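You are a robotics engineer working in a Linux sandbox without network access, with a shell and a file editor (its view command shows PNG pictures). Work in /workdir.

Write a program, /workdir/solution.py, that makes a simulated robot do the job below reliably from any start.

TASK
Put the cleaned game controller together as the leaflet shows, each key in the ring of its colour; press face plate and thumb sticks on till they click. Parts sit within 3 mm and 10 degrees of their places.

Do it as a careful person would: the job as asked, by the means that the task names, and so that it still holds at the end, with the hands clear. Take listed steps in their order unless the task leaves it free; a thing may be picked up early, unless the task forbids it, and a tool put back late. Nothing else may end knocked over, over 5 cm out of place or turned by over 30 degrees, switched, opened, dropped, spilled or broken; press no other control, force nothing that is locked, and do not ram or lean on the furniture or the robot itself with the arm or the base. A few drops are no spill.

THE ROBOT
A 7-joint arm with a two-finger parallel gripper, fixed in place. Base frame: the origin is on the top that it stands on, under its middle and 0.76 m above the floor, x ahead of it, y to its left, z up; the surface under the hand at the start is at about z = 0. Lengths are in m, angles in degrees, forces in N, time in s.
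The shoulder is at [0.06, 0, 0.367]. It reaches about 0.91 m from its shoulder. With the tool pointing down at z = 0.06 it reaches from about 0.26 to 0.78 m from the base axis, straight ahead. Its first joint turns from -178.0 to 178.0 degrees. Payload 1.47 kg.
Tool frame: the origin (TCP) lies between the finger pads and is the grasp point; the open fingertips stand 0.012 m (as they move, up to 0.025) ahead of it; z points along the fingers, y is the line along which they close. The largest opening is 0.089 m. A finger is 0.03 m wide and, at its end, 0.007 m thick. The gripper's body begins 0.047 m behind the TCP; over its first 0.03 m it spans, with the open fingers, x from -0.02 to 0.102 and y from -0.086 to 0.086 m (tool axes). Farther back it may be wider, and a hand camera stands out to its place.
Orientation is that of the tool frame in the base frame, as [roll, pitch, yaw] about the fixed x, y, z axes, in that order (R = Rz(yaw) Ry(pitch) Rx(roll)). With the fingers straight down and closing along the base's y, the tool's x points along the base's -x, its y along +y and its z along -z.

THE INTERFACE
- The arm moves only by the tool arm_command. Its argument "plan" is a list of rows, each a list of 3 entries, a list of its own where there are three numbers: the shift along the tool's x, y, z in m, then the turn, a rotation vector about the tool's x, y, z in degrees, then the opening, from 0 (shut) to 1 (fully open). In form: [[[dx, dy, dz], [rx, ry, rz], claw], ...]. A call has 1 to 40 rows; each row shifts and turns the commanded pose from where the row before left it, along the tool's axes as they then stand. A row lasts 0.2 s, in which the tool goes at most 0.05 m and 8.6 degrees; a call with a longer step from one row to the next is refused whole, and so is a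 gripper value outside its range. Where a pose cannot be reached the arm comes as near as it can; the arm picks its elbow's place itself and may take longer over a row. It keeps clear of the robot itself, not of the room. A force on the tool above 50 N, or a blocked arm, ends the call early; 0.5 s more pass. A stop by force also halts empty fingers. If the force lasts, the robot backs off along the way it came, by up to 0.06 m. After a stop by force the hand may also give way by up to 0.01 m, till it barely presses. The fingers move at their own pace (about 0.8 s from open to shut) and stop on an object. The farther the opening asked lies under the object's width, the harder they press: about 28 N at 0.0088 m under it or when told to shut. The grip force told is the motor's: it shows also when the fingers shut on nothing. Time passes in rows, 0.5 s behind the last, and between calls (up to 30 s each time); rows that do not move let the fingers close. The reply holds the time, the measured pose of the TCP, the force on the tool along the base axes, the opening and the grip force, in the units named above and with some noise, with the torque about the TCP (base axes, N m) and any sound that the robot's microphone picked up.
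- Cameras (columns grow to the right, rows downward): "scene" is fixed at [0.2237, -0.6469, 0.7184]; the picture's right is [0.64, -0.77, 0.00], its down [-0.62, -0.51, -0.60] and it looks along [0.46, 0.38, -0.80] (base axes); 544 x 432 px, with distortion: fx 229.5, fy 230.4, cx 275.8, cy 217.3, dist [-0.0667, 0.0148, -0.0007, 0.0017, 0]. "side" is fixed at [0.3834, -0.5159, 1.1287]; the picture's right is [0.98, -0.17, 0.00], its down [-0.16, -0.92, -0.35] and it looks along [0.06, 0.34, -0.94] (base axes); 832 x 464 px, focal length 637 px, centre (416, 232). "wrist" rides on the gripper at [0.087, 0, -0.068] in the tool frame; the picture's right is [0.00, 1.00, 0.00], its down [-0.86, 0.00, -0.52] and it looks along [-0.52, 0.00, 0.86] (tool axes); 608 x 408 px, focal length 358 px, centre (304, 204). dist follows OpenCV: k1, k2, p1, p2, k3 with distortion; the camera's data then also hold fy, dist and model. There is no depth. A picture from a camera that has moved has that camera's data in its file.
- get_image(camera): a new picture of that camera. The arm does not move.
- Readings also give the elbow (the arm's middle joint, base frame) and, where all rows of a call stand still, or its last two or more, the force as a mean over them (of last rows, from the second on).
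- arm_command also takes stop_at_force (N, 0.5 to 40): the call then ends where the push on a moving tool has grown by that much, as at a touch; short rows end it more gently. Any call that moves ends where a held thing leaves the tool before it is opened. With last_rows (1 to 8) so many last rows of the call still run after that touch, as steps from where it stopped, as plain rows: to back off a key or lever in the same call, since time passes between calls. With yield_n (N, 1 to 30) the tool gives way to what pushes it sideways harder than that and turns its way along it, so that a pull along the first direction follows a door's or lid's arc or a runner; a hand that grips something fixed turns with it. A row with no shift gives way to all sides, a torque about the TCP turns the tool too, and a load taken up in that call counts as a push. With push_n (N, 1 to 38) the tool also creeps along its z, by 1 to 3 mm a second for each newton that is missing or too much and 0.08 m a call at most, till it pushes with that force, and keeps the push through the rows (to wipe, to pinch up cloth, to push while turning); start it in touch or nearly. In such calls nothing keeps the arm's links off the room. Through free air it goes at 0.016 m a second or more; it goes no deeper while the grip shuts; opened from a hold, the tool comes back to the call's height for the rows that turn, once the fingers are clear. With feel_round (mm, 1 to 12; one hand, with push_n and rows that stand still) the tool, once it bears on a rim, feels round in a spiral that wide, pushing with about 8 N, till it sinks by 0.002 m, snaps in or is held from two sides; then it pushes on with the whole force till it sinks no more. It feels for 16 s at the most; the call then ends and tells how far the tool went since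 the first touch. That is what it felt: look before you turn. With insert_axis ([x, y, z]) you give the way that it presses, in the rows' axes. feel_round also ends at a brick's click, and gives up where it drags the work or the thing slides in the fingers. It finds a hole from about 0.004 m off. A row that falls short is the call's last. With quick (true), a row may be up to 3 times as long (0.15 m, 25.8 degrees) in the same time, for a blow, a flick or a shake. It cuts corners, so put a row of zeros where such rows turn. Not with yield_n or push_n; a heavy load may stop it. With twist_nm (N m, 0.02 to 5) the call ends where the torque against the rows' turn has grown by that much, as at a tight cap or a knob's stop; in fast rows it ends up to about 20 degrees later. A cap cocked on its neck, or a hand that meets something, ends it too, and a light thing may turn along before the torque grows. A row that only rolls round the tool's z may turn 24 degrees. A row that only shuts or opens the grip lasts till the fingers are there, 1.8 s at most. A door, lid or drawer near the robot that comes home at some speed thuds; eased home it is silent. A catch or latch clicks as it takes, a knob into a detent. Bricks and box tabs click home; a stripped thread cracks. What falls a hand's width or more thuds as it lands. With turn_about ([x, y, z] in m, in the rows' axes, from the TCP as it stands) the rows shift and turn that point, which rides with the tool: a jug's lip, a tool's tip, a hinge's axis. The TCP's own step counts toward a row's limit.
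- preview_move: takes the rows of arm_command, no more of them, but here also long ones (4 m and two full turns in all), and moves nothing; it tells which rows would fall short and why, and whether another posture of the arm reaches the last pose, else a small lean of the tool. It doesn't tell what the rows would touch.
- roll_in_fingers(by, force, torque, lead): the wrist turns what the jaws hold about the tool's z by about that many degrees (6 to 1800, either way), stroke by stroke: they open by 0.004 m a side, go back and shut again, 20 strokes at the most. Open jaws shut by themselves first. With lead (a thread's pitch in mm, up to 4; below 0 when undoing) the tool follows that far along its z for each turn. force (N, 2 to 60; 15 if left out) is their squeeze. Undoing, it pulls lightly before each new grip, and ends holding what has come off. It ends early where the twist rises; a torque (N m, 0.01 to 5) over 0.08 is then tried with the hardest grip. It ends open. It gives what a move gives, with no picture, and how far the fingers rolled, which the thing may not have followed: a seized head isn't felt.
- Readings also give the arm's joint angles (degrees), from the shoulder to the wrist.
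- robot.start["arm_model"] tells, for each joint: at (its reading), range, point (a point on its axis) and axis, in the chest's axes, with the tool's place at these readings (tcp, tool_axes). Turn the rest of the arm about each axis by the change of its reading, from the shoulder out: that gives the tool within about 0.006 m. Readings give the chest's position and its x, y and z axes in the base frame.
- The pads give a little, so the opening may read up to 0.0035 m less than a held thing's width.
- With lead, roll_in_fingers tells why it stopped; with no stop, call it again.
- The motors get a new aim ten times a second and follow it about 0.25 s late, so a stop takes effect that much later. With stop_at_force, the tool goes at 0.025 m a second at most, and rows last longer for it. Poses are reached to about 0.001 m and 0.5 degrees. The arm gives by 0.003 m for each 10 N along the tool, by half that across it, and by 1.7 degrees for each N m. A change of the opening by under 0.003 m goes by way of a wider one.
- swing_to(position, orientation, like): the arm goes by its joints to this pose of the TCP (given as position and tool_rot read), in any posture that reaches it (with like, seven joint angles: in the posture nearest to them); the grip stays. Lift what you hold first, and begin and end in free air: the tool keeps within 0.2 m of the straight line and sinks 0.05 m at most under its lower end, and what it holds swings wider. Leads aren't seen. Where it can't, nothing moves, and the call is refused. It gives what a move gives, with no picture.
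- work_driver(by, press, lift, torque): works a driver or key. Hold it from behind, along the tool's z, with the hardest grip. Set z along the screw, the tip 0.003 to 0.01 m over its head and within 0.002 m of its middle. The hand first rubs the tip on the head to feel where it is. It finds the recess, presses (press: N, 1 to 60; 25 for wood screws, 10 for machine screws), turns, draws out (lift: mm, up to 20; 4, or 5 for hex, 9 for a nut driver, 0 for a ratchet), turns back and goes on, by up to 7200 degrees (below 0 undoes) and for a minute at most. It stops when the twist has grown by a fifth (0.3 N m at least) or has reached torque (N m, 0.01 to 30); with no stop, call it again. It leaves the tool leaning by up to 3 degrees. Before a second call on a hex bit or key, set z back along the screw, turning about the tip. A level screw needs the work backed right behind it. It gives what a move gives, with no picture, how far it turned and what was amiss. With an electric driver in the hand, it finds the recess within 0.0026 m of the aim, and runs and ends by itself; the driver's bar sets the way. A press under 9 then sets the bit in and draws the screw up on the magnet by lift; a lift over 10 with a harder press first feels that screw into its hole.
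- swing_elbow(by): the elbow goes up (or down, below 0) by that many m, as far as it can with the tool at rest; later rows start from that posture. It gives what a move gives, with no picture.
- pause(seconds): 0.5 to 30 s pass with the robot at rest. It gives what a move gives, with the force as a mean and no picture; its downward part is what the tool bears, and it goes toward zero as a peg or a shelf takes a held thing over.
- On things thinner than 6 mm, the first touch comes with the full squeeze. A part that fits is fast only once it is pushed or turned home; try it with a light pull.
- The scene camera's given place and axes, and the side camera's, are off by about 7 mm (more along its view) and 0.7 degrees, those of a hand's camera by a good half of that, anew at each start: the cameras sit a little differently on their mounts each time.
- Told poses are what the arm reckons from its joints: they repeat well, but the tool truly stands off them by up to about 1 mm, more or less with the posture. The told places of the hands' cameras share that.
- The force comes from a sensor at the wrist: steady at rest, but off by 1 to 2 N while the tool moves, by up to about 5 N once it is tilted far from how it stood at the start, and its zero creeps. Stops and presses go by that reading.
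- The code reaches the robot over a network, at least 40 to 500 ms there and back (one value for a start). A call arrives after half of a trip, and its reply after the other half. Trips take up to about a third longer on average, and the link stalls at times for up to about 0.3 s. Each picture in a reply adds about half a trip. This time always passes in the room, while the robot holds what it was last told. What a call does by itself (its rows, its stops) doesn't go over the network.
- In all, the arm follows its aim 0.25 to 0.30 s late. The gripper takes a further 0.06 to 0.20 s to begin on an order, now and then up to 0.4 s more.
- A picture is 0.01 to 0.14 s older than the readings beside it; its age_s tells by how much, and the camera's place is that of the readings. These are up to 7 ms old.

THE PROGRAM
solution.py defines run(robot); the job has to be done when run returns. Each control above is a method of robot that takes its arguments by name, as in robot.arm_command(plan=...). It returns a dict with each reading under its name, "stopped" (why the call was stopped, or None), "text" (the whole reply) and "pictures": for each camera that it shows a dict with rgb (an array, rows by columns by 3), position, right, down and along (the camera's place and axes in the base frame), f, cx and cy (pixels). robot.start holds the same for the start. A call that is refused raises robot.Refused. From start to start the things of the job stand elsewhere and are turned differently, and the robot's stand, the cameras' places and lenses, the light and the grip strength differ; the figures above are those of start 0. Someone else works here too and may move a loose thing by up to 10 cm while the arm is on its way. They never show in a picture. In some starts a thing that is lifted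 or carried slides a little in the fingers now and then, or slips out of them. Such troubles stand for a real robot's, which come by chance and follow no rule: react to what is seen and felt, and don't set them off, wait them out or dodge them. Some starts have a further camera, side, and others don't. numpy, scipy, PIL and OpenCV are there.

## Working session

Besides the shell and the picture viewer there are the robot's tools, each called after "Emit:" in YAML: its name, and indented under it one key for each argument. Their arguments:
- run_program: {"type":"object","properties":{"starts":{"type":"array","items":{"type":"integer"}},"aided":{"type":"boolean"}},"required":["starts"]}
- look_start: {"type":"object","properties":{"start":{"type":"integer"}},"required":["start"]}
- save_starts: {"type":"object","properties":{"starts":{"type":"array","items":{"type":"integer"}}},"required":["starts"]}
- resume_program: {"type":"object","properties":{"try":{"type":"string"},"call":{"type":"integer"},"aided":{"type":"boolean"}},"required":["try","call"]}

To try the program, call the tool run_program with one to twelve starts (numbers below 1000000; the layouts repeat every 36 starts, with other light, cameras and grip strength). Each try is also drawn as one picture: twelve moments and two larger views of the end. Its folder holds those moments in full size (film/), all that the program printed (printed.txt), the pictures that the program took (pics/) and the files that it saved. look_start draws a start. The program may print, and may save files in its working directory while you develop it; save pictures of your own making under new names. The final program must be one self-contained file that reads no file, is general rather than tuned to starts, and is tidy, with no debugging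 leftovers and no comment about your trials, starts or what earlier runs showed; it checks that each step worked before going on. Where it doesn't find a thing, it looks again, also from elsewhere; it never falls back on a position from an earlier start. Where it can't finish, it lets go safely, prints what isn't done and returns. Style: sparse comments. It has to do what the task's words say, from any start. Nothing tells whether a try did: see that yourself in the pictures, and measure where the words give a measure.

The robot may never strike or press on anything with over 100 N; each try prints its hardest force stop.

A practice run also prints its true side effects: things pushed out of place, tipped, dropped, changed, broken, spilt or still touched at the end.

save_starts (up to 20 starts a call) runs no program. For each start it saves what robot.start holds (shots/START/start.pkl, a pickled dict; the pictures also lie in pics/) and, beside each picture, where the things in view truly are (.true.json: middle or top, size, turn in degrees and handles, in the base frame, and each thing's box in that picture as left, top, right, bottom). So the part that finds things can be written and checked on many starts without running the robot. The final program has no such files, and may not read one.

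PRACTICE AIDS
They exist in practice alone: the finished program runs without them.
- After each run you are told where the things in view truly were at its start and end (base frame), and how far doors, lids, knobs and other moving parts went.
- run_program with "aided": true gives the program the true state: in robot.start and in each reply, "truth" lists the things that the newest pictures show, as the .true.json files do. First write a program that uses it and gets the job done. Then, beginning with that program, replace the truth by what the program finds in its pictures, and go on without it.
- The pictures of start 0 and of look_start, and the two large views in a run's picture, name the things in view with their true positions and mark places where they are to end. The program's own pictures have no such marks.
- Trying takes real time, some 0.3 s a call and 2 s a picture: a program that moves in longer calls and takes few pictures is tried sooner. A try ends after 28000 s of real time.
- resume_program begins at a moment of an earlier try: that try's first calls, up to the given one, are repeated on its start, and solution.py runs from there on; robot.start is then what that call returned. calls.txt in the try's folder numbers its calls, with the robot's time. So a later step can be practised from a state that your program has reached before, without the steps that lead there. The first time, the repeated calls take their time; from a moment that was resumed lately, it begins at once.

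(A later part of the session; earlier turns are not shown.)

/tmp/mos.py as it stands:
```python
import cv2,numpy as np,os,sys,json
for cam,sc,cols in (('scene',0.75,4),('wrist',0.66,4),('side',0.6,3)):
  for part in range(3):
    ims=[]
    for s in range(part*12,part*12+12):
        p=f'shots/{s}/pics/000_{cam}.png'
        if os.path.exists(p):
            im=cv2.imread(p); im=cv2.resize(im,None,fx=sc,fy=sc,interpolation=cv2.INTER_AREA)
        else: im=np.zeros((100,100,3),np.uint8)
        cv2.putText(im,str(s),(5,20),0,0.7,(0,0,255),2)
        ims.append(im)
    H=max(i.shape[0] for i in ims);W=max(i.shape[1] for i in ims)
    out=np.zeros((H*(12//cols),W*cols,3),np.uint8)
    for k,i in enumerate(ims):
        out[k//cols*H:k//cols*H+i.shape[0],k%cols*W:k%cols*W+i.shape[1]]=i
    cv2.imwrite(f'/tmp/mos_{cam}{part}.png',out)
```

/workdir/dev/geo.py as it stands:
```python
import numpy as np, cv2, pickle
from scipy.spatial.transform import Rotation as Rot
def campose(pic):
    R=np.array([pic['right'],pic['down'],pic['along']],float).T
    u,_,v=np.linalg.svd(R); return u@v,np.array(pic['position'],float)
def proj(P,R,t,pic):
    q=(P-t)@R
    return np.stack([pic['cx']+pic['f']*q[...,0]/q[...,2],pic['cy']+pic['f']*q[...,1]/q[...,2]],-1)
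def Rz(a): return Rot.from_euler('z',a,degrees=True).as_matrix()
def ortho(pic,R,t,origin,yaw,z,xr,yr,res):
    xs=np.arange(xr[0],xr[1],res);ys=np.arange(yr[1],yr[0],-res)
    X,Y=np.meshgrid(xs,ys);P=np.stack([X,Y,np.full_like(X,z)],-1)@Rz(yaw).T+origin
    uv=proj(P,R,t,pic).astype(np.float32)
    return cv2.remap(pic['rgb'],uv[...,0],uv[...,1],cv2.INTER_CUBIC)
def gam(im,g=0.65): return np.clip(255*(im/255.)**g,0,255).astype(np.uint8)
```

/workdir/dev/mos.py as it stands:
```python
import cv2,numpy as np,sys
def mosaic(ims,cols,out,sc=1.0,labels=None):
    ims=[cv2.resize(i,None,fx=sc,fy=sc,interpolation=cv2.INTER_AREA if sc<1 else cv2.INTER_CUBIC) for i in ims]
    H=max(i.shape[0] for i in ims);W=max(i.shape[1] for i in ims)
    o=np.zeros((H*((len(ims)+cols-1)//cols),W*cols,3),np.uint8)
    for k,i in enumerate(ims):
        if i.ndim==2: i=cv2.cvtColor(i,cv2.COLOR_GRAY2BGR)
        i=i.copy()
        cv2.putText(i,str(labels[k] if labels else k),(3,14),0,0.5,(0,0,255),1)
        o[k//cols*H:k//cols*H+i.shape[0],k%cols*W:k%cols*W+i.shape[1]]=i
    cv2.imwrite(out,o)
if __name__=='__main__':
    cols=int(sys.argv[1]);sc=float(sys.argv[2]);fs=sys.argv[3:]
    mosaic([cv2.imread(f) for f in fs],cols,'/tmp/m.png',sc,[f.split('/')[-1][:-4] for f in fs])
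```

```bash
cd /workdir; head -42 runs/005_start2/printed.txt | cut -c1-250; grep -oh '{"name": "controller leaflet"[^}]*}' shots/*/pics/*.true.json | head -1; python3 - <<'E'
import sys; sys.path.insert(0,'dev')
from geo import *
from mos import mosaic
L=pickle.load(open('runs/005_start2/log.pkl','rb'))
print([k for k,r in L])
mosaic([gam(r['pictures']['wrist']['rgb'][180:,...,],.5)[...,::-1] for k,r in L[:7]],2,'/tmp/m.png',1.3)
mosaic([gam(r['pictures']['wrist']['rgb'][110:300,200:410],.6)[...,::-1] for k,r in L[13:19]],3,'/tmp/m2.png',2.5)
mosaic([gam(r['pictures']['scene']['rgb'],.8)[...,::-1] for k,r in L[7:13]],3,'/tmp/m3.png',1.0)
cv2.imwrite('/tmp/m4.png',cv2.resize(gam(L[-1][1]['pictures']['wrist']['rgb'])[::-1,::-1,::-1],None,fx=2,fy=2,interpolation=cv2.INTER_CUBIC))
E
```

```text
swing [ 359.8 -260.3  149.5] err [-0.2 -0.3 -0.5] [-0.1  0.2 -0.1] F [-0.1, 0.2, 0.0] w 0.0888 0.1 t 1.5 None [-36   6  -5 144   1  30  94] 
go [ 359.7 -260.3  149.8] err [-0.3 -0.3 -0.2] [ 0.   0.2 -0. ] F [-0.1, 0.1, 0.0] w 0.0888 0.0 t 2.9 None [-36   6  -5 144   1  30  94] {'mean force': [0.0, 0.12, 0.05]}
go [ 359.7 -260.3  149.8] err [-0.3 -0.3 -0.2] [ 0.   0.2 -0. ] F [0.0, 0.1, 0.1] w 0.0668 0.2 t 4.9 None [-36   6  -5 144   1  30  94] {'mean force': [0.01, 0.13, 0.03]}
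go [ 359.7 -260.3  149.8] err [-0.3 -0.3 -0.2] [ 0.   0.2 -0. ] F [0.1, 0.1, 0.0] w 0.0449 0.0 t 6.8 None [-36   6  -5 144   1  30  94] {'mean force': [0.05, 0.04, 0.03]}
go [ 359.7 -260.3  149.8] err [-0.3 -0.3 -0.2] [ 0.   0.2 -0. ] F [-0.1, 0.0, 0.0] w 0.0268 0.1 t 8.7 None [-36   6  -5 144   1  30  94] {'mean force': [0.01, 0.07, 0.05]}
go [ 359.7 -260.3  149.7] err [-0.3 -0.3 -0.3] [ 0.   0.2 -0. ] F [0.1, 0.1, 0.0] w 0.018 0.1 t 10.5 None [-36   6  -5 144   1  30  94] {'mean force': [0.08, 0.13, 0.04]}
go [ 359.7 -260.3  149.7] err [-0.3 -0.3 -0.3] [ 0.   0.2 -0. ] F [0.2, 0.1, 0.0] w 0.0108 0.0 t 12.2 None [-36   6  -5 144   1  30  94] {'mean force': [0.1, 0.17, 0.03]}
go [ 359.7 -260.3  149.7] err [-0.3 -0.3 -0.3] [ 0.   0.2 -0. ] F [0.1, 0.1, 0.0] w 0.0 22.8 t 13.9 None [-36   6  -5 144   1  30  94] {'mean force': [0.08, 0.17, 0.03]}
go [ 359.6 -260.    34.5] err [-0.4  0.   0.5] [ 0.   0.2 -0. ] F [0.2, 0.3, 0.0] w 0.0 22.6 t 15.8 None [-37  27  -3 142   6  11  90] {'mean force': [0.45, -0.06, -0.34]}
go [ 360.6 -260.3   24.5] err [ 0.6 -0.3 24.5] [ 0.   0.1 -0. ] F [-0.2, 0.1, 0.1] w 0.0 22.8 t 17.8 stopped in row 7: the force on the tool changed by as much as was asked; the commanded pose now lies on the row's line, as far along as the tool got 
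go [ 360.4 -260.3   24.5] err [-0.2  0.   0. ] [0. 0. 0.] F [0.2, 0.2, 0.2] w 0.0 23.1 t 19.2 None [-37  29  -2 141   6  10  90] {'mean force': [0.07, 0.26, 0.29]}
go [ 359.  -259.6   33.6] err [-1.   0.4 -0.4] [0. 0. 0.] F [0.0, 0.3, -0.1] w 0.0108 0.1 t 20.6 None [-37  27  -3 142   6  11  90] {'mean force': [-0.12, 0.19, -0.02]}
go [ 359.5 -259.    25.3] err [-0.5  1.  25.3] [0. 0. 0.] F [0.1, 0.4, 0.4] w 0.0108 0.1 t 22.4 stopped in row 6: the force on the tool changed by as much as was asked; the commanded pose now lies on the row's line, as far along as the tool got [-37 
go [ 359.3 -259.1   25.3] err [-0.2 -0.1  0. ] [0. 0. 0.] F [0.1, 0.2, 0.3] w 0.0108 0.0 t 23.8 None [-37  29  -2 142   6   9  89] {'mean force': [0.21, 0.27, 0.28]}
go [ 359.3 -260.7   34. ] err [-0.7 -0.7  0. ] [0. 0. 0.] F [-0.1, 0.3, 0.0] w 0.018 0.0 t 25.2 None [-37  28  -3 142   6  11  89] {'mean force': [-0.09, 0.39, -0.03]}
go [ 360.1 -261.    25.6] err [ 0.1 -1.  25.6] [0. 0. 0.] F [-0.1, 0.1, -0.2] w 0.018 0.2 t 27.1 stopped in row 6: the force on the tool changed by as much as was asked; the commanded pose now lies on the row's line, as far along as the tool got [-37
go [ 360.  -261.1   25.6] err [-0.1 -0.1  0. ] [0. 0. 0.] F [0.2, 0.2, 0.2] w 0.018 0.2 t 28.5 None [-37  29  -2 141   7  10  89] {'mean force': [0.16, 0.28, 0.24]}
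go [ 359.6 -259.3   33.8] err [-0.4  0.7 -0.2] [0. 0. 0.] F [-0.1, 0.1, -0.1] w 0.0268 0.1 t 29.9 None [-37  27  -3 142   7  11  89] {'mean force': [-0.11, 0.23, -0.01]}
go [ 360.3 -260.    25.3] err [ 0.3  0.  25.3] [0. 0. 0.] F [-0.1, 0.1, 0.2] w 0.0268 0.1 t 31.8 stopped in row 7: the force on the tool changed by as much as was asked; the commanded pose now lies on the row's line, as far along as the tool got [-37
go [ 360.3 -260.    25.2] err [ 0.   0.  -0.1] [0. 0. 0.] F [0.1, 0.2, 0.2] w 0.0268 0.2 t 33.2 None [-37  29  -3 141   7  10  89] {'mean force': [0.09, 0.23, 0.2]}
go [ 359.3 -259.5   33.7] err [-0.7  0.5 -0.3] [0. 0. 0.] F [0.0, 0.3, -0.1] w 0.04 0.0 t 34.6 None [-37  27  -3 142   7  11  89] {'mean force': [0.14, 0.26, -0.05]}
go [ 359.7 -259.5   24.2] err [-0.3  0.5 24.2] [0. 0. 0.] F [0.2, 0.4, 0.1] w 0.04 0.0 t 36.6 stopped in row 7: the force on the tool changed by as much as was asked; the commanded pose now lies on the row's line, as far along as the tool got [-37  2
go [ 359.6 -259.6   24.2] err [-0.1 -0.1  0. ] [0. 0. 0.] F [0.1, 0.4, 0.3] w 0.04 0.1 t 38.0 None [-37  29  -3 141   7   9  89] {'mean force': [0.16, 0.33, 0.19]}
go [ 359.6 -260.6   34.3] err [-0.4 -0.6  0.3] [0. 0. 0.] F [0.0, 0.2, -0.2] w 0.0528 0.0 t 39.4 None [-36  27  -3 142   7  11  89] {'mean force': [0.02, 0.13, -0.07]}
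go [ 360.3 -261.4   22.5] err [ 0.3 -1.4 22.5] [0. 0. 0.] F [0.1, 0.3, 0.8] w 0.0528 0.0 t 41.6 stopped in row 8: the force on the tool changed by as much as was asked; the commanded pose now lies on the row's line, as far along as the tool got [-37 
go [ 359.4 -260.8   22.3] err [-0.9  0.6 -0.2] [0. 0. 0.] F [0.2, 0.1, 0.2] w 0.0528 0.1 t 43.0 None [-37  30  -3 141   8   9  88] {'mean force': [0.19, 0.11, 0.26]}
go [ 359.2 -258.6   33.9] err [-0.8  1.4 -0.1] [0. 0. 0.] F [0.2, 0.2, 0.1] w 0.0708 0.1 t 44.4 None [-36  27  -3 142   8  11  89] {'mean force': [0.11, 0.22, 0.01]}
go [ 360.2 -259.4   18.5] err [ 0.2  0.6 18.5] [ 0.1  0.  -0. ] F [0.3, 0.2, 0.6] w 0.0712 0.1 t 46.9 stopped in row 10: the force on the tool changed by as much as was asked; the commanded pose now lies on the row's line, as far along as the tool go
go [ 359.1 -258.9   18.7] err [-1.1  0.5  0.2] [-0.1 -0.   0. ] F [0.0, 0.1, 0.3] w 0.0712 0.1 t 48.3 None [-37  30  -2 141   8   8  88] {'mean force': [0.26, 0.13, 0.36]}
go [ 359.6 -259.7   34.1] err [-0.4  0.3  0.1] [-0.1 -0.   0. ] F [0.3, 0.2, -0.2] w 0.0888 0.1 t 49.8 None [-36  27  -3 142   8  11  88] {'mean force': [0.19, 0.2, -0.01]}
go [ 359.7 -259.9   12.2] err [-0.3  0.1 12.2] [-0.1 -0.   0. ] F [0.4, 0.1, 0.5] w 0.0888 0.2 t 52.9 stopped in row 13: the force on the tool changed by as much as was asked; the commanded pose now lies on the row's line, as far along as the tool go
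go [ 359.6 -259.9   12.2] err [-0.1  0.   0. ] [0. 0. 0.] F [0.5, 0.2, 0.3] w 0.0888 0.1 t 54.3 None [-37  32  -2 141   9   8  87] {'mean force': [0.44, 0.22, 0.26]}
go [ 358.7 -259.5   99.7] err [-1.3  0.5 -0.3] [-0.   0.1  0.1] F [-0.2, 0.1, 0.1] w 0.0184 0.1 t 55.3 None [-32  15  -8 144   5  21  90] 
go [ 419.5 -360.1  120.1] err [-0.5 -0.1  0.1] [0.1 0.  0.1] F [0.0, 0.3, -0.2] w 0.0184 0.1 t 56.9 None [-36  26  -9 120   7  34  85] {'mean force': [0.37, 0.01, 0.01]}
go [ 419.  -359.2  120.3] err [-1.   0.8  0.3] [0.1 0.1 0.1] F [0.1, 0.3, -0.1] w 0.0184 0.1 t 59.2 None [-45  26   0 120   0  34  45] {'mean force': [0.28, 0.05, -0.14]}
go [ 419.7 -359.9  120.1] err [-0.3  0.1  0.1] [0.1 0.1 0.1] F [0.3, 0.1, 0.2] w 0.0184 0.1 t 61.6 None [-53  26   8 120  -6  34   4] {'mean force': [0.25, 0.07, -0.1]}
go [ 420.  -359.9  120.1] err [0.  0.1 0.1] [-0.1  0.1  0. ] F [0.5, 0.0, 0.2] w 0.0184 0.0 t 63.9 None [-62  27  17 120 -14  35 -35] {'mean force': [0.09, 0.17, 0.13]}
go [ 419.6 -359.7  120.1] err [-0.4  0.3  0.1] [-0.2  0.2 -0.1] F [0.3, 0.0, 0.1] w 0.0184 0.0 t 66.2 None [-70  29  25 119 -20  36 -76] {'mean force': [0.32, 0.01, 0.14]}
go [ 419.6 -359.4  119.8] err [-0.4  0.6 -0.2] [-0.1 -0.   0.1] F [0.2, 0.2, 0.1] w 0.0184 0.0 t 68.5 None [ -79   32   34  119  -29   38 -115] {'mean force': [0.18, 0.11, 0.1]}
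go [ 419.7 -359.6  119.9] err [-0.3  0.4 -0.1] [-0.  -0.   0.1] F [-0.1, 0.3, 0.1] w 0.0883 0.1 t 72.7 None [-53  26   8 120  -6  34   5] 
go [ 419.5 -360.   100.6] err [-0.5  0.   0.6] [-0.   0.  -0.1] F [0.1, 0.5, 0.2] w 0.0883 0.1 t 73.5 None [-53  29   8 120  -7  32   5] 
go [ 420.8 -313.7  100.3] err [-0.5  0.6  0.3] [-0.1  0.1 -0.1] F [0.2, 0.1, -0.1] w 0.0883 0.1 t 74.5 None [-49  25   8 127  -7  29   9] 
{"name": "controller leaflet", "centre": [0.813, -0.318, 0.133], "size": [0.42, 0.193, 0.265], "yaw": -45.0, "tilt": 0, "foot_top_z": [0.0, 0.265], "box": [146, 74, 215, 168]}
[('finger', 1), ('finger', 0.75), ('finger', 0.5), ('finger', 0.3), ('finger', 0.2), ('finger', 0.12), ('finger', 0.0), ('hand', 45), ('hand', 90), ('hand', 135), ('hand', 180), ('hand', 225), ('hand', 270), 'key', 'key', 'motor', 'motor', 'stick', 'stick', 'leaflet']
```

View /tmp/m.png

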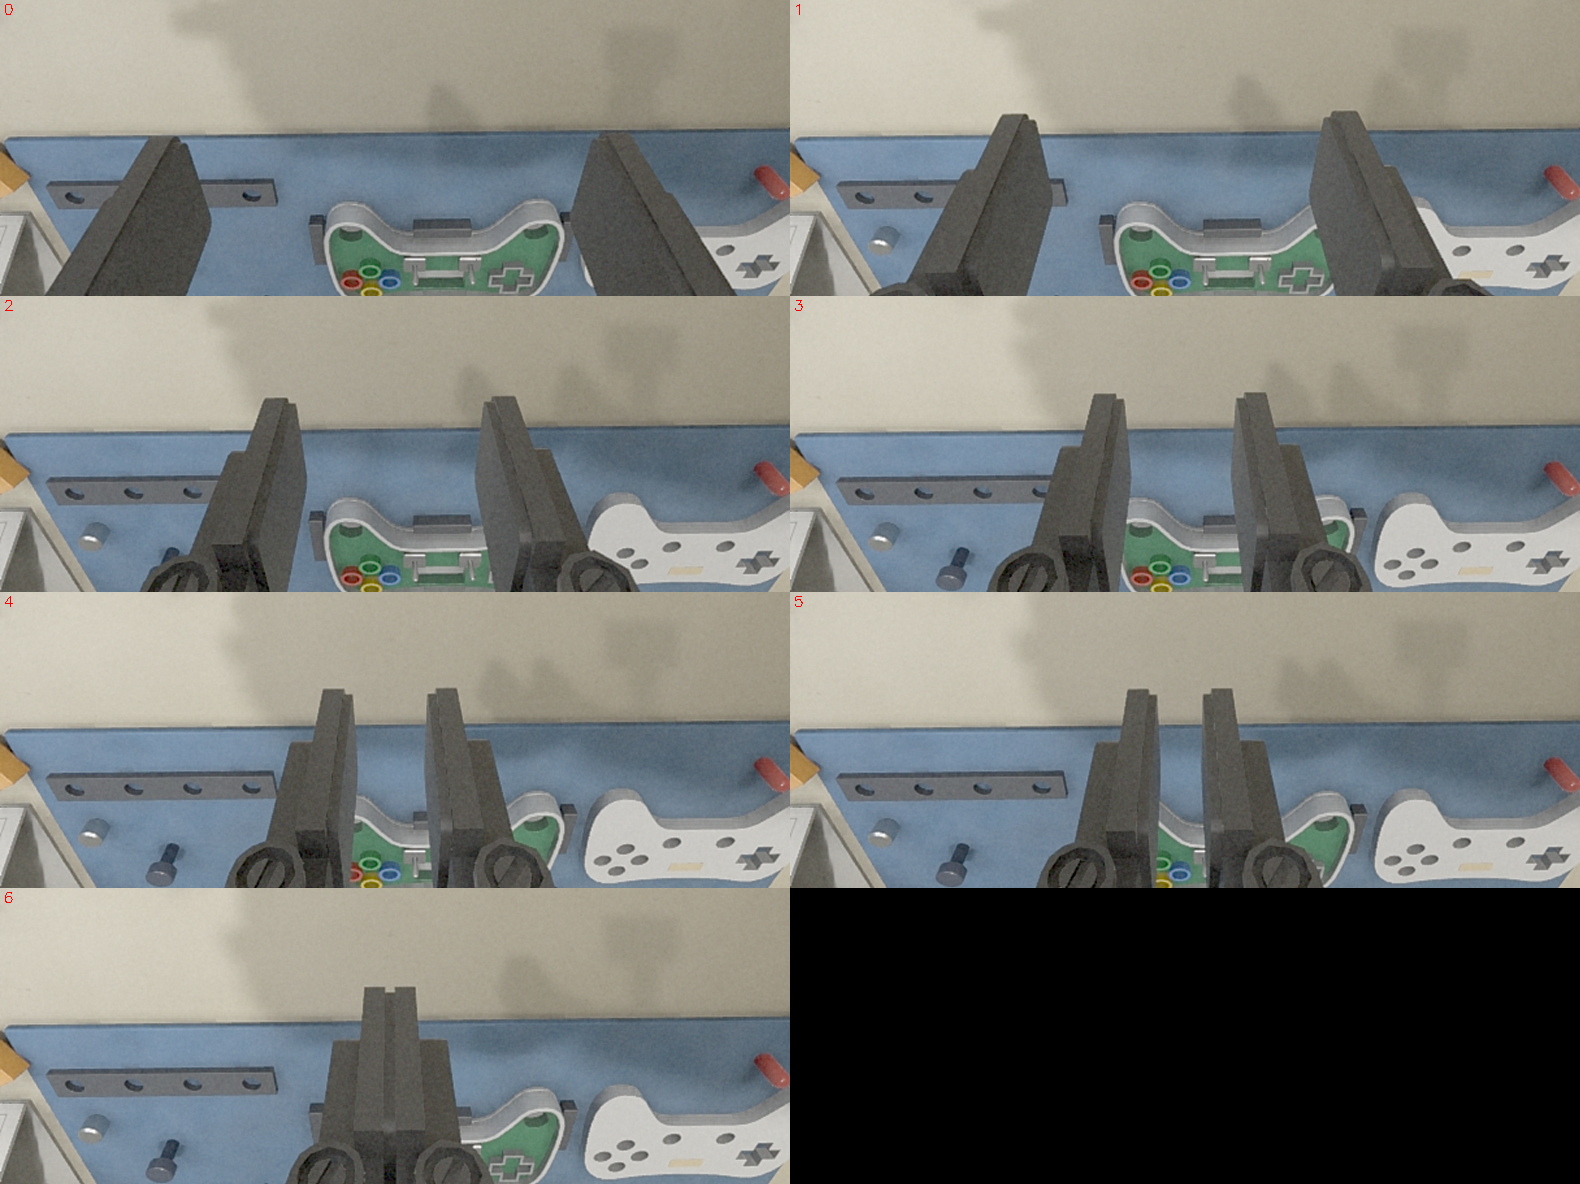

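View /tmp/m2.png

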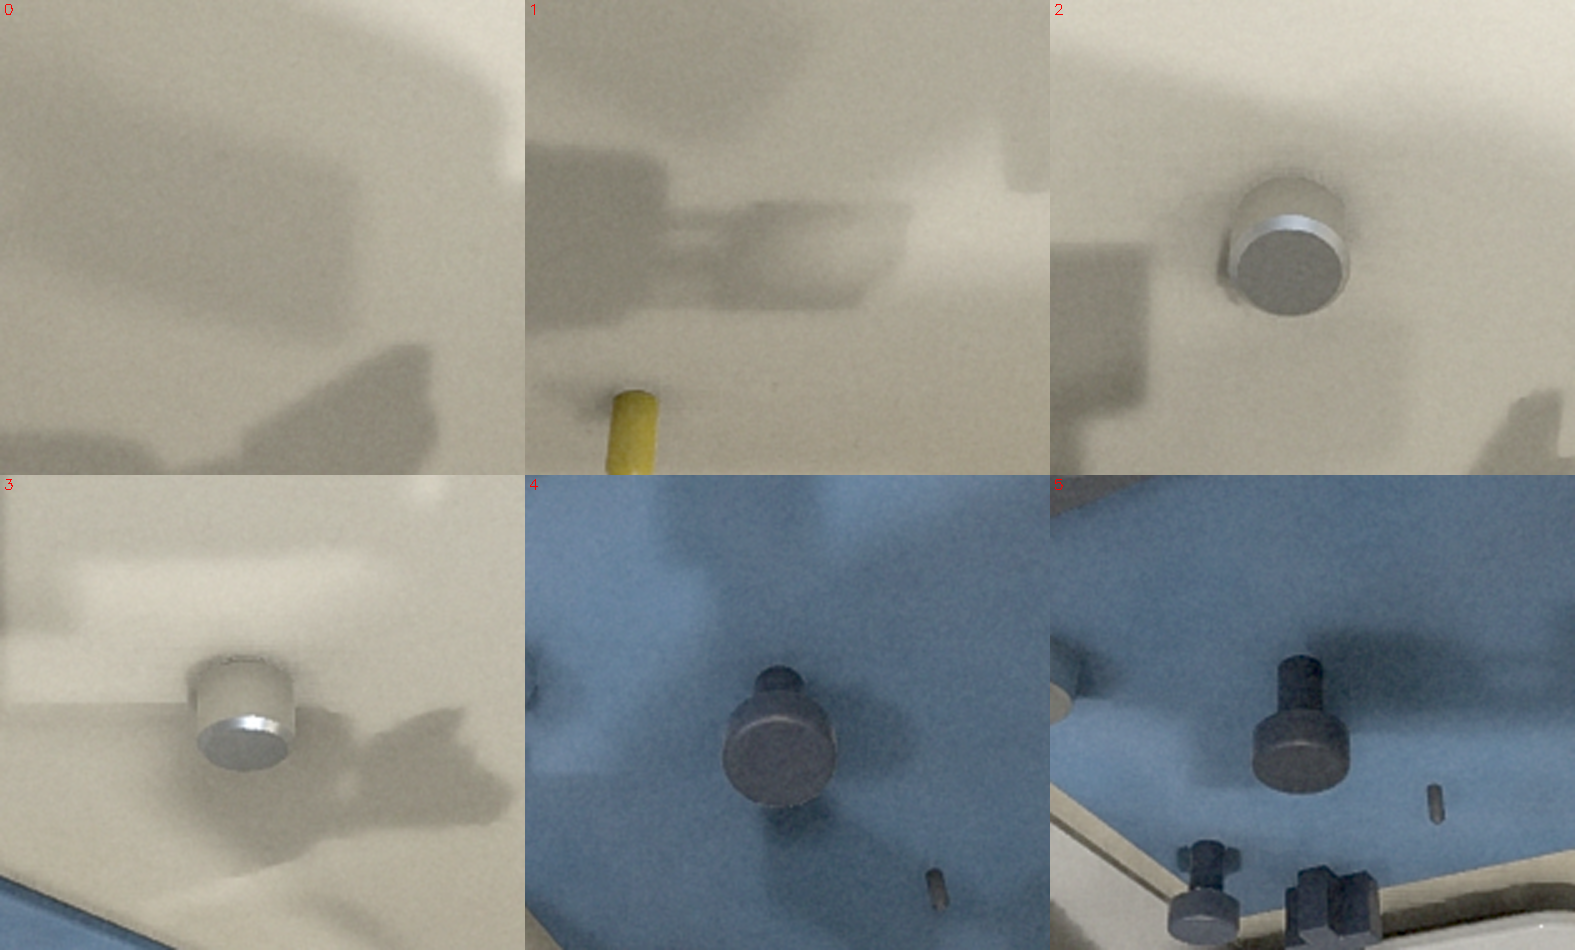

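View /tmp/m3.png

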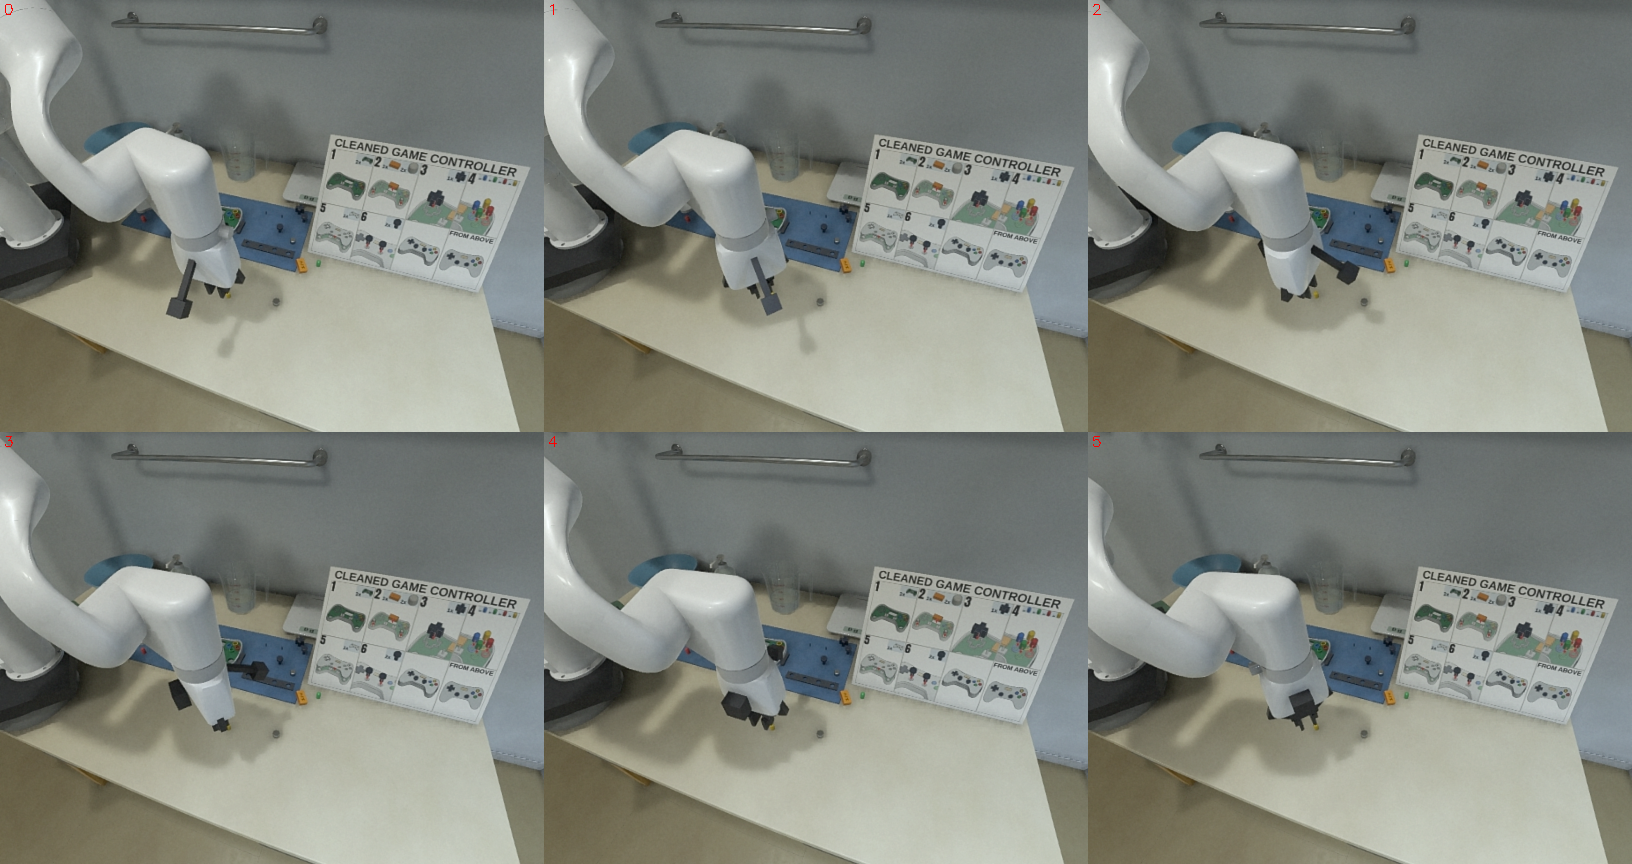

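View /tmp/m4.png

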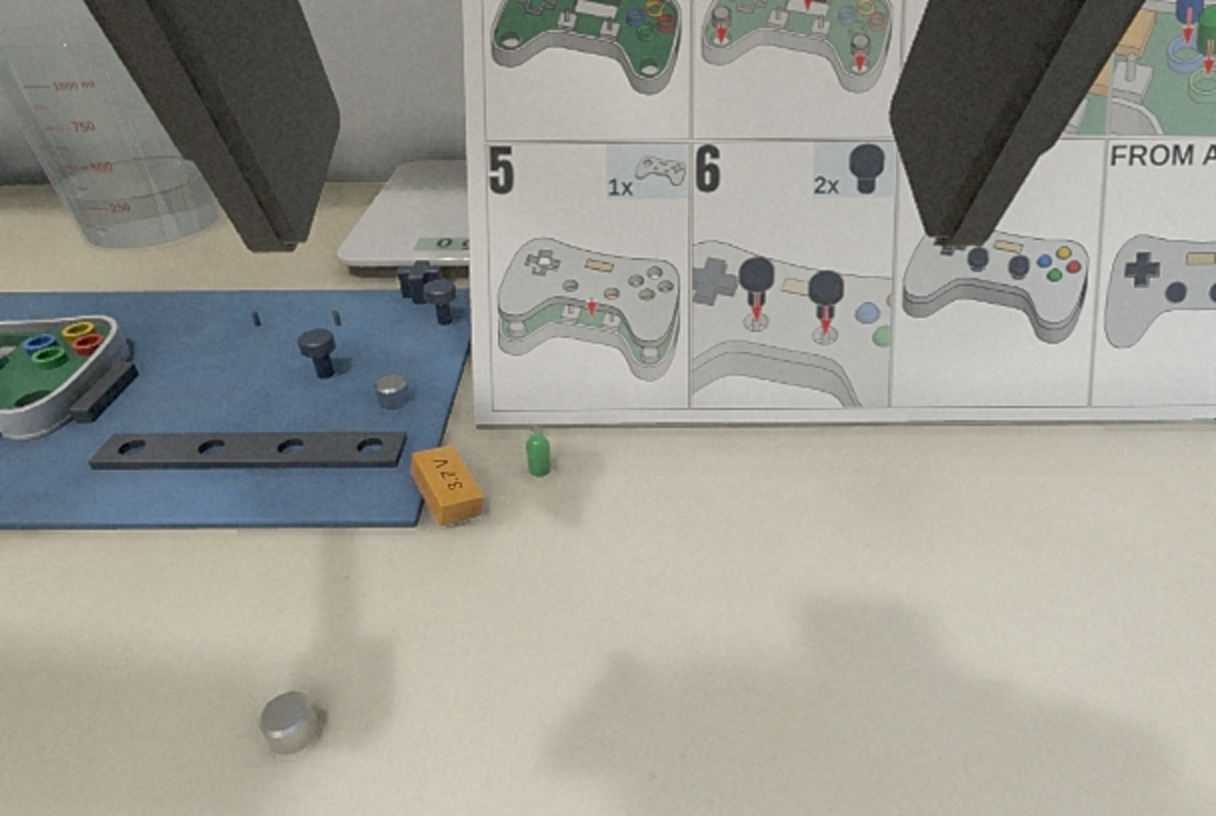

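```bash
cd /workdir; python3 - <<'E'
import sys; sys.path.insert(0,'dev')
from geo import *
from mos import mosaic
ss=(9,10,12,14,17,18,21,25,33)
mosaic([gam(cv2.imread(f'shots/{s}/pics/000_scene.png'),.8) for s in ss],3,'/tmp/m.png',1.0,ss)
L=pickle.load(open('runs/005_start2/log.pkl','rb'))
Rm=Rot.from_euler('xyz',[-31.07,0,90],degrees=True).as_matrix()@Rot.from_rotvec([-.41,.24,.5],degrees=True).as_matrix(); tm=np.array([87.17,1.35,-63.93])
ims=[]
for i in (0,1):
    pic=L[i][1]['pictures']['wrist'];w=L[i][1]['arm']['width']*1000
    for sg in (1,-1):
        xs=np.arange(-25,25,.1);zs=np.arange(-25,35,.1);X,Z=np.meshgrid(xs,zs)
        uv=proj(np.stack([X,np.full_like(X,sg*w/2),Z],-1),Rm,tm,pic).astype(np.float32)
        im=gam(cv2.remap(pic['rgb'],uv[...,0],uv[...,1],cv2.INTER_CUBIC),.5)[...,::-1].copy()
        for x in range(-20,25,5): cv2.line(im,((x+25)*10,0),((x+25)*10,600),(0,255,255) if x==0 else (160,160,160),1)
        for z in range(-20,35,5): cv2.line(im,(0,(z+25)*10),(500,(z+25)*10),(0,255,255) if z==0 else (160,160,160),1)
        ims.append(im)
mosaic(ims,4,'/tmp/m2.png',0.8)
E
```

```text
(no output)
```

View /tmp/m.png

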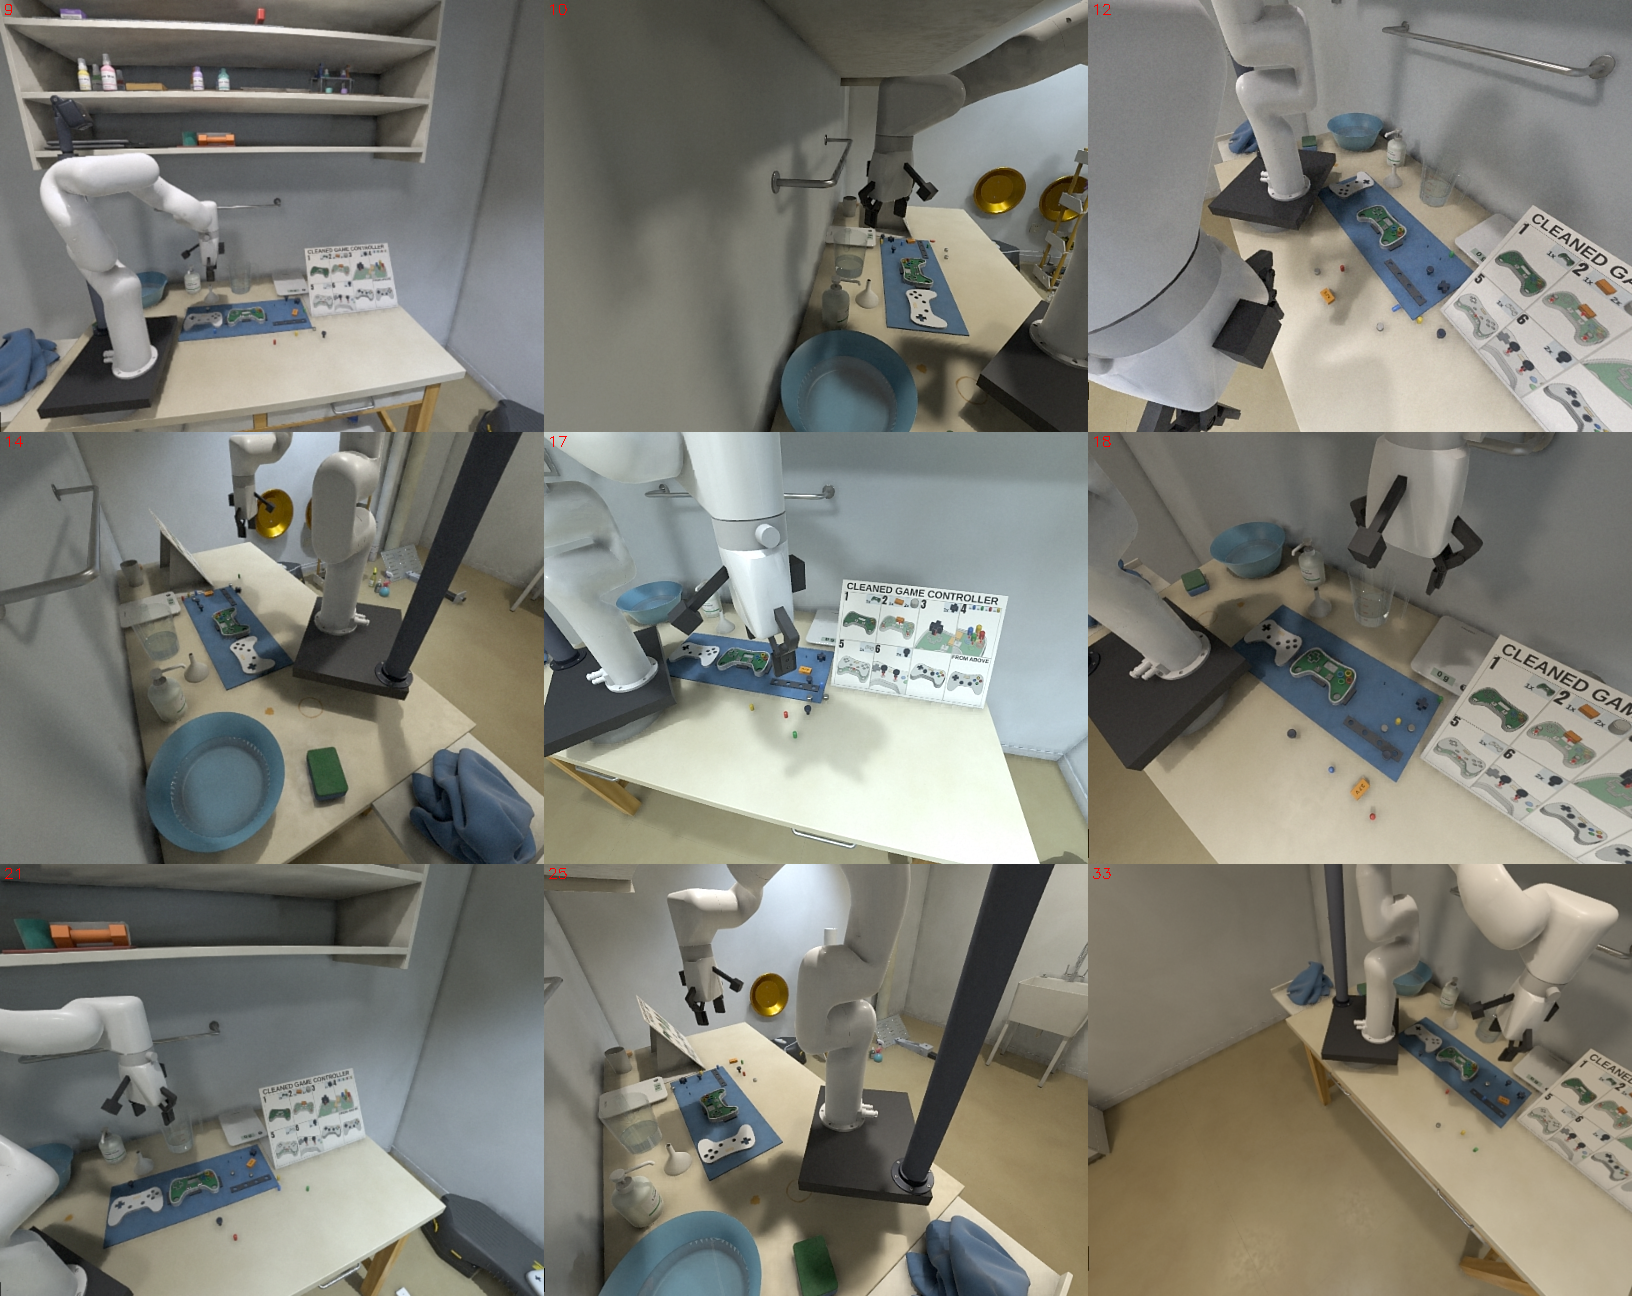

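View /tmp/m2.png

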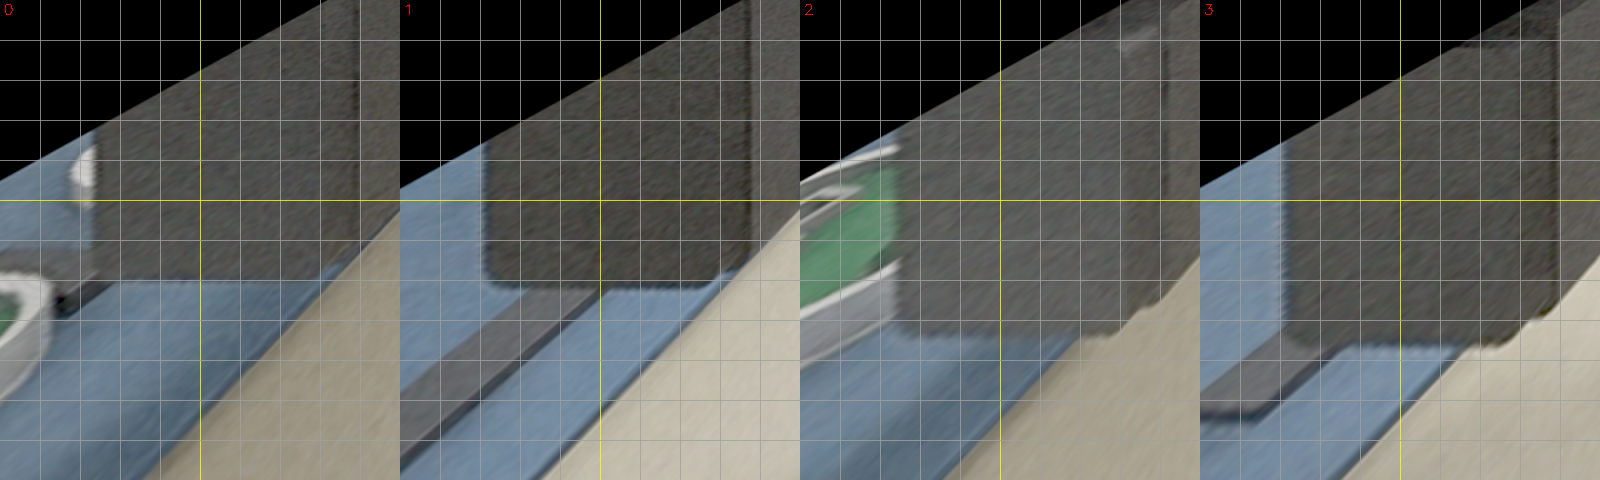

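```bash
cd /workdir; python3 - <<'E'
import pickle,numpy as np
for s in range(0,36):
    d=pickle.load(open(f'/workdir/shots/{s}/start.pkl','rb'))
    print(s,np.round(d['joint angles']).astype(int).tolist(),np.round(d['elbow'],2).tolist(),end=' | ' if s%2==0 else '\n')
import sys; sys.path.insert(0,'dev')
from geo import *
from mos import mosaic
import json,glob
def matof(s):
    for f in glob.glob(f'shots/{s}/pics/*.true.json'):
        for t in json.load(open(f))['things']:
            if t['name']=='blue work mat': return np.array([*t['centre'][:2],0]),t['yaw']
def pj(P,pic):
    R,t=campose(pic);q=(P-t)@R
    K=np.array([[pic['f'],0,pic['cx']],[0,pic.get('fy',pic['f']),pic['cy']],[0,0,1]])
    return cv2.projectPoints(q.reshape(-1,1,3),np.zeros(3),np.zeros(3),K,np.array(pic.get('dist',np.zeros(5))))[0][:,0]
def line(im,pic,A,B,col,S):
    uv=pj(np.linspace(A,B,20),pic); cv2.polylines(im,[np.round((uv+.5)*S).astype(np.int32)],False,col,1)
ims=[]
for s,cam in ((14,'scene'),(14,'side'),(21,'scene'),(2,'side'),(33,'side'),(26,'side')):
    d=pickle.load(open(f'/workdir/shots/{s}/start.pkl','rb'));pic=d['pictures'][cam];o,y=matof(s);S=900/pic['rgb'].shape[1]
    im=cv2.resize(gam(pic['rgb'],.8)[...,::-1],None,fx=S,fy=S,interpolation=cv2.INTER_CUBIC)
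    W=lambda p:np.array(p)/1000@Rz(y).T+o
    for a,b in (((285,-41,0),(285,110,265)),((285,110,265),(705,110,265)),((705,110,265),(705,-41,0)),((285,-41,0),(705,-41,0)),((285,-41,0),(285,151,0)),((-400,0,700),(700,0,700)),((-400,-345,0),(700,-345,0)),((-400,355,0),(700,355,0)),((-140,190,0),(-140,190,80)),((-190,290,0),(-190,290,150)),((-6,235,0),(-6,235,145))):
        line(im,pic,W(a),W(b),(255,0,255),S)
    V=[(.14,.14,.1),(.14,-.14,.1),(-.2,-.14,.1),(-.2,.14,.1)]
    for a,b in zip(V,V[1:]+V[:1]): line(im,pic,np.array(a),np.array(b),(0,255,255),S)
    ims.append(im[:560] if cam=='side' else im[80:640])
mosaic(ims,2,'/tmp/m.png')
E
```

```text
0 [-104, -54, 73, 130, 52, 79, 124] [0.17, 0.21, 0.55] | 1 [-66, 2, 0, 120, 0, 57, 113] [0.09, -0.06, 0.66]
2 [-53, -12, 4, 144, 1, 48, 130] [0.06, 0.01, 0.66] | 3 [-84, 38, 97, 131, -43, 62, -141] [0.13, -0.17, 0.6]
4 [78, -46, -66, 123, -41, 82, -152] [0.07, -0.2, 0.59] | 5 [87, -34, -70, 132, -36, 66, -143] [0.1, -0.15, 0.62]
6 [-66, -4, 2, 119, 0, 65, 116] [0.07, -0.03, 0.66] | 7 [57, -33, -30, 150, -18, 60, -139] [0.02, -0.12, 0.64]
8 [-31, -3, 3, 118, 0, 65, 152] [0.09, -0.02, 0.66] | 9 [44, -17, 8, 148, 3, 48, -131] [0.03, -0.02, 0.66]
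10 [54, -12, -21, 128, -5, 63, -144] [0.07, -0.02, 0.66] | 11 [102, -28, -70, 124, -28, 69, -135] [0.13, -0.11, 0.63]
12 [-62, 9, -4, 115, 1, 56, 114] [0.1, -0.09, 0.65] | 13 [-73, -9, 4, 123, 1, 66, 110] [0.06, -0.0, 0.66]
14 [-23, 4, -13, 125, 1, 51, 144] [0.12, -0.04, 0.66] | 15 [35, 4, 6, 119, 0, 57, -138] [0.12, 0.05, 0.66]
16 [72, -19, -43, 133, -14, 62, -142] [0.08, -0.07, 0.66] | 17 [-57, -4, 2, 121, 0, 63, 125] [0.08, -0.03, 0.66]
18 [-48, -1, -7, 118, 0, 63, 125] [0.09, -0.04, 0.66] | 19 [-77, 44, 88, 120, -48, 68, -147] [0.16, -0.19, 0.58]
20 [-65, 29, 88, 126, -35, 58, -138] [0.17, -0.11, 0.62] | 21 [-79, -53, 53, 135, 40, 86, 136] [0.06, 0.22, 0.57]
22 [62, -26, -35, 149, -18, 54, -140] [0.05, -0.09, 0.65] | 23 [95, -33, -65, 128, -32, 71, -134] [0.12, -0.14, 0.62]
24 [-83, 2, 52, 122, -2, 56, 150] [0.11, -0.04, 0.66] | 25 [-51, -15, 32, 130, 9, 63, 156] [0.06, 0.04, 0.66]
26 [-51, -25, 5, 142, 2, 64, 132] [0.02, 0.06, 0.65] | 27 [-57, -18, 5, 131, 2, 67, 127] [0.04, 0.04, 0.66]
28 [-39, 3, -4, 127, 0, 51, 137] [0.11, -0.04, 0.66] | 29 [-47, -12, 16, 128, 4, 64, 147] [0.06, 0.02, 0.66]
30 [78, -36, -61, 136, -34, 68, -144] [0.07, -0.16, 0.62] | 31 [-56, -22, 5, 137, 2, 65, 127] [0.03, 0.06, 0.66]
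32 [94, -28, -68, 132, -30, 62, -136] [0.12, -0.12, 0.64] | 33 [-46, -17, 6, 133, 2, 64, 139] [0.04, 0.03, 0.66]
34 [-57, 4, -1, 107, 0, 68, 122] [0.1, -0.06, 0.65] | 35 [-70, 1, -1, 125, 0, 54, 108] [0.08, -0.05, 0.66]
```

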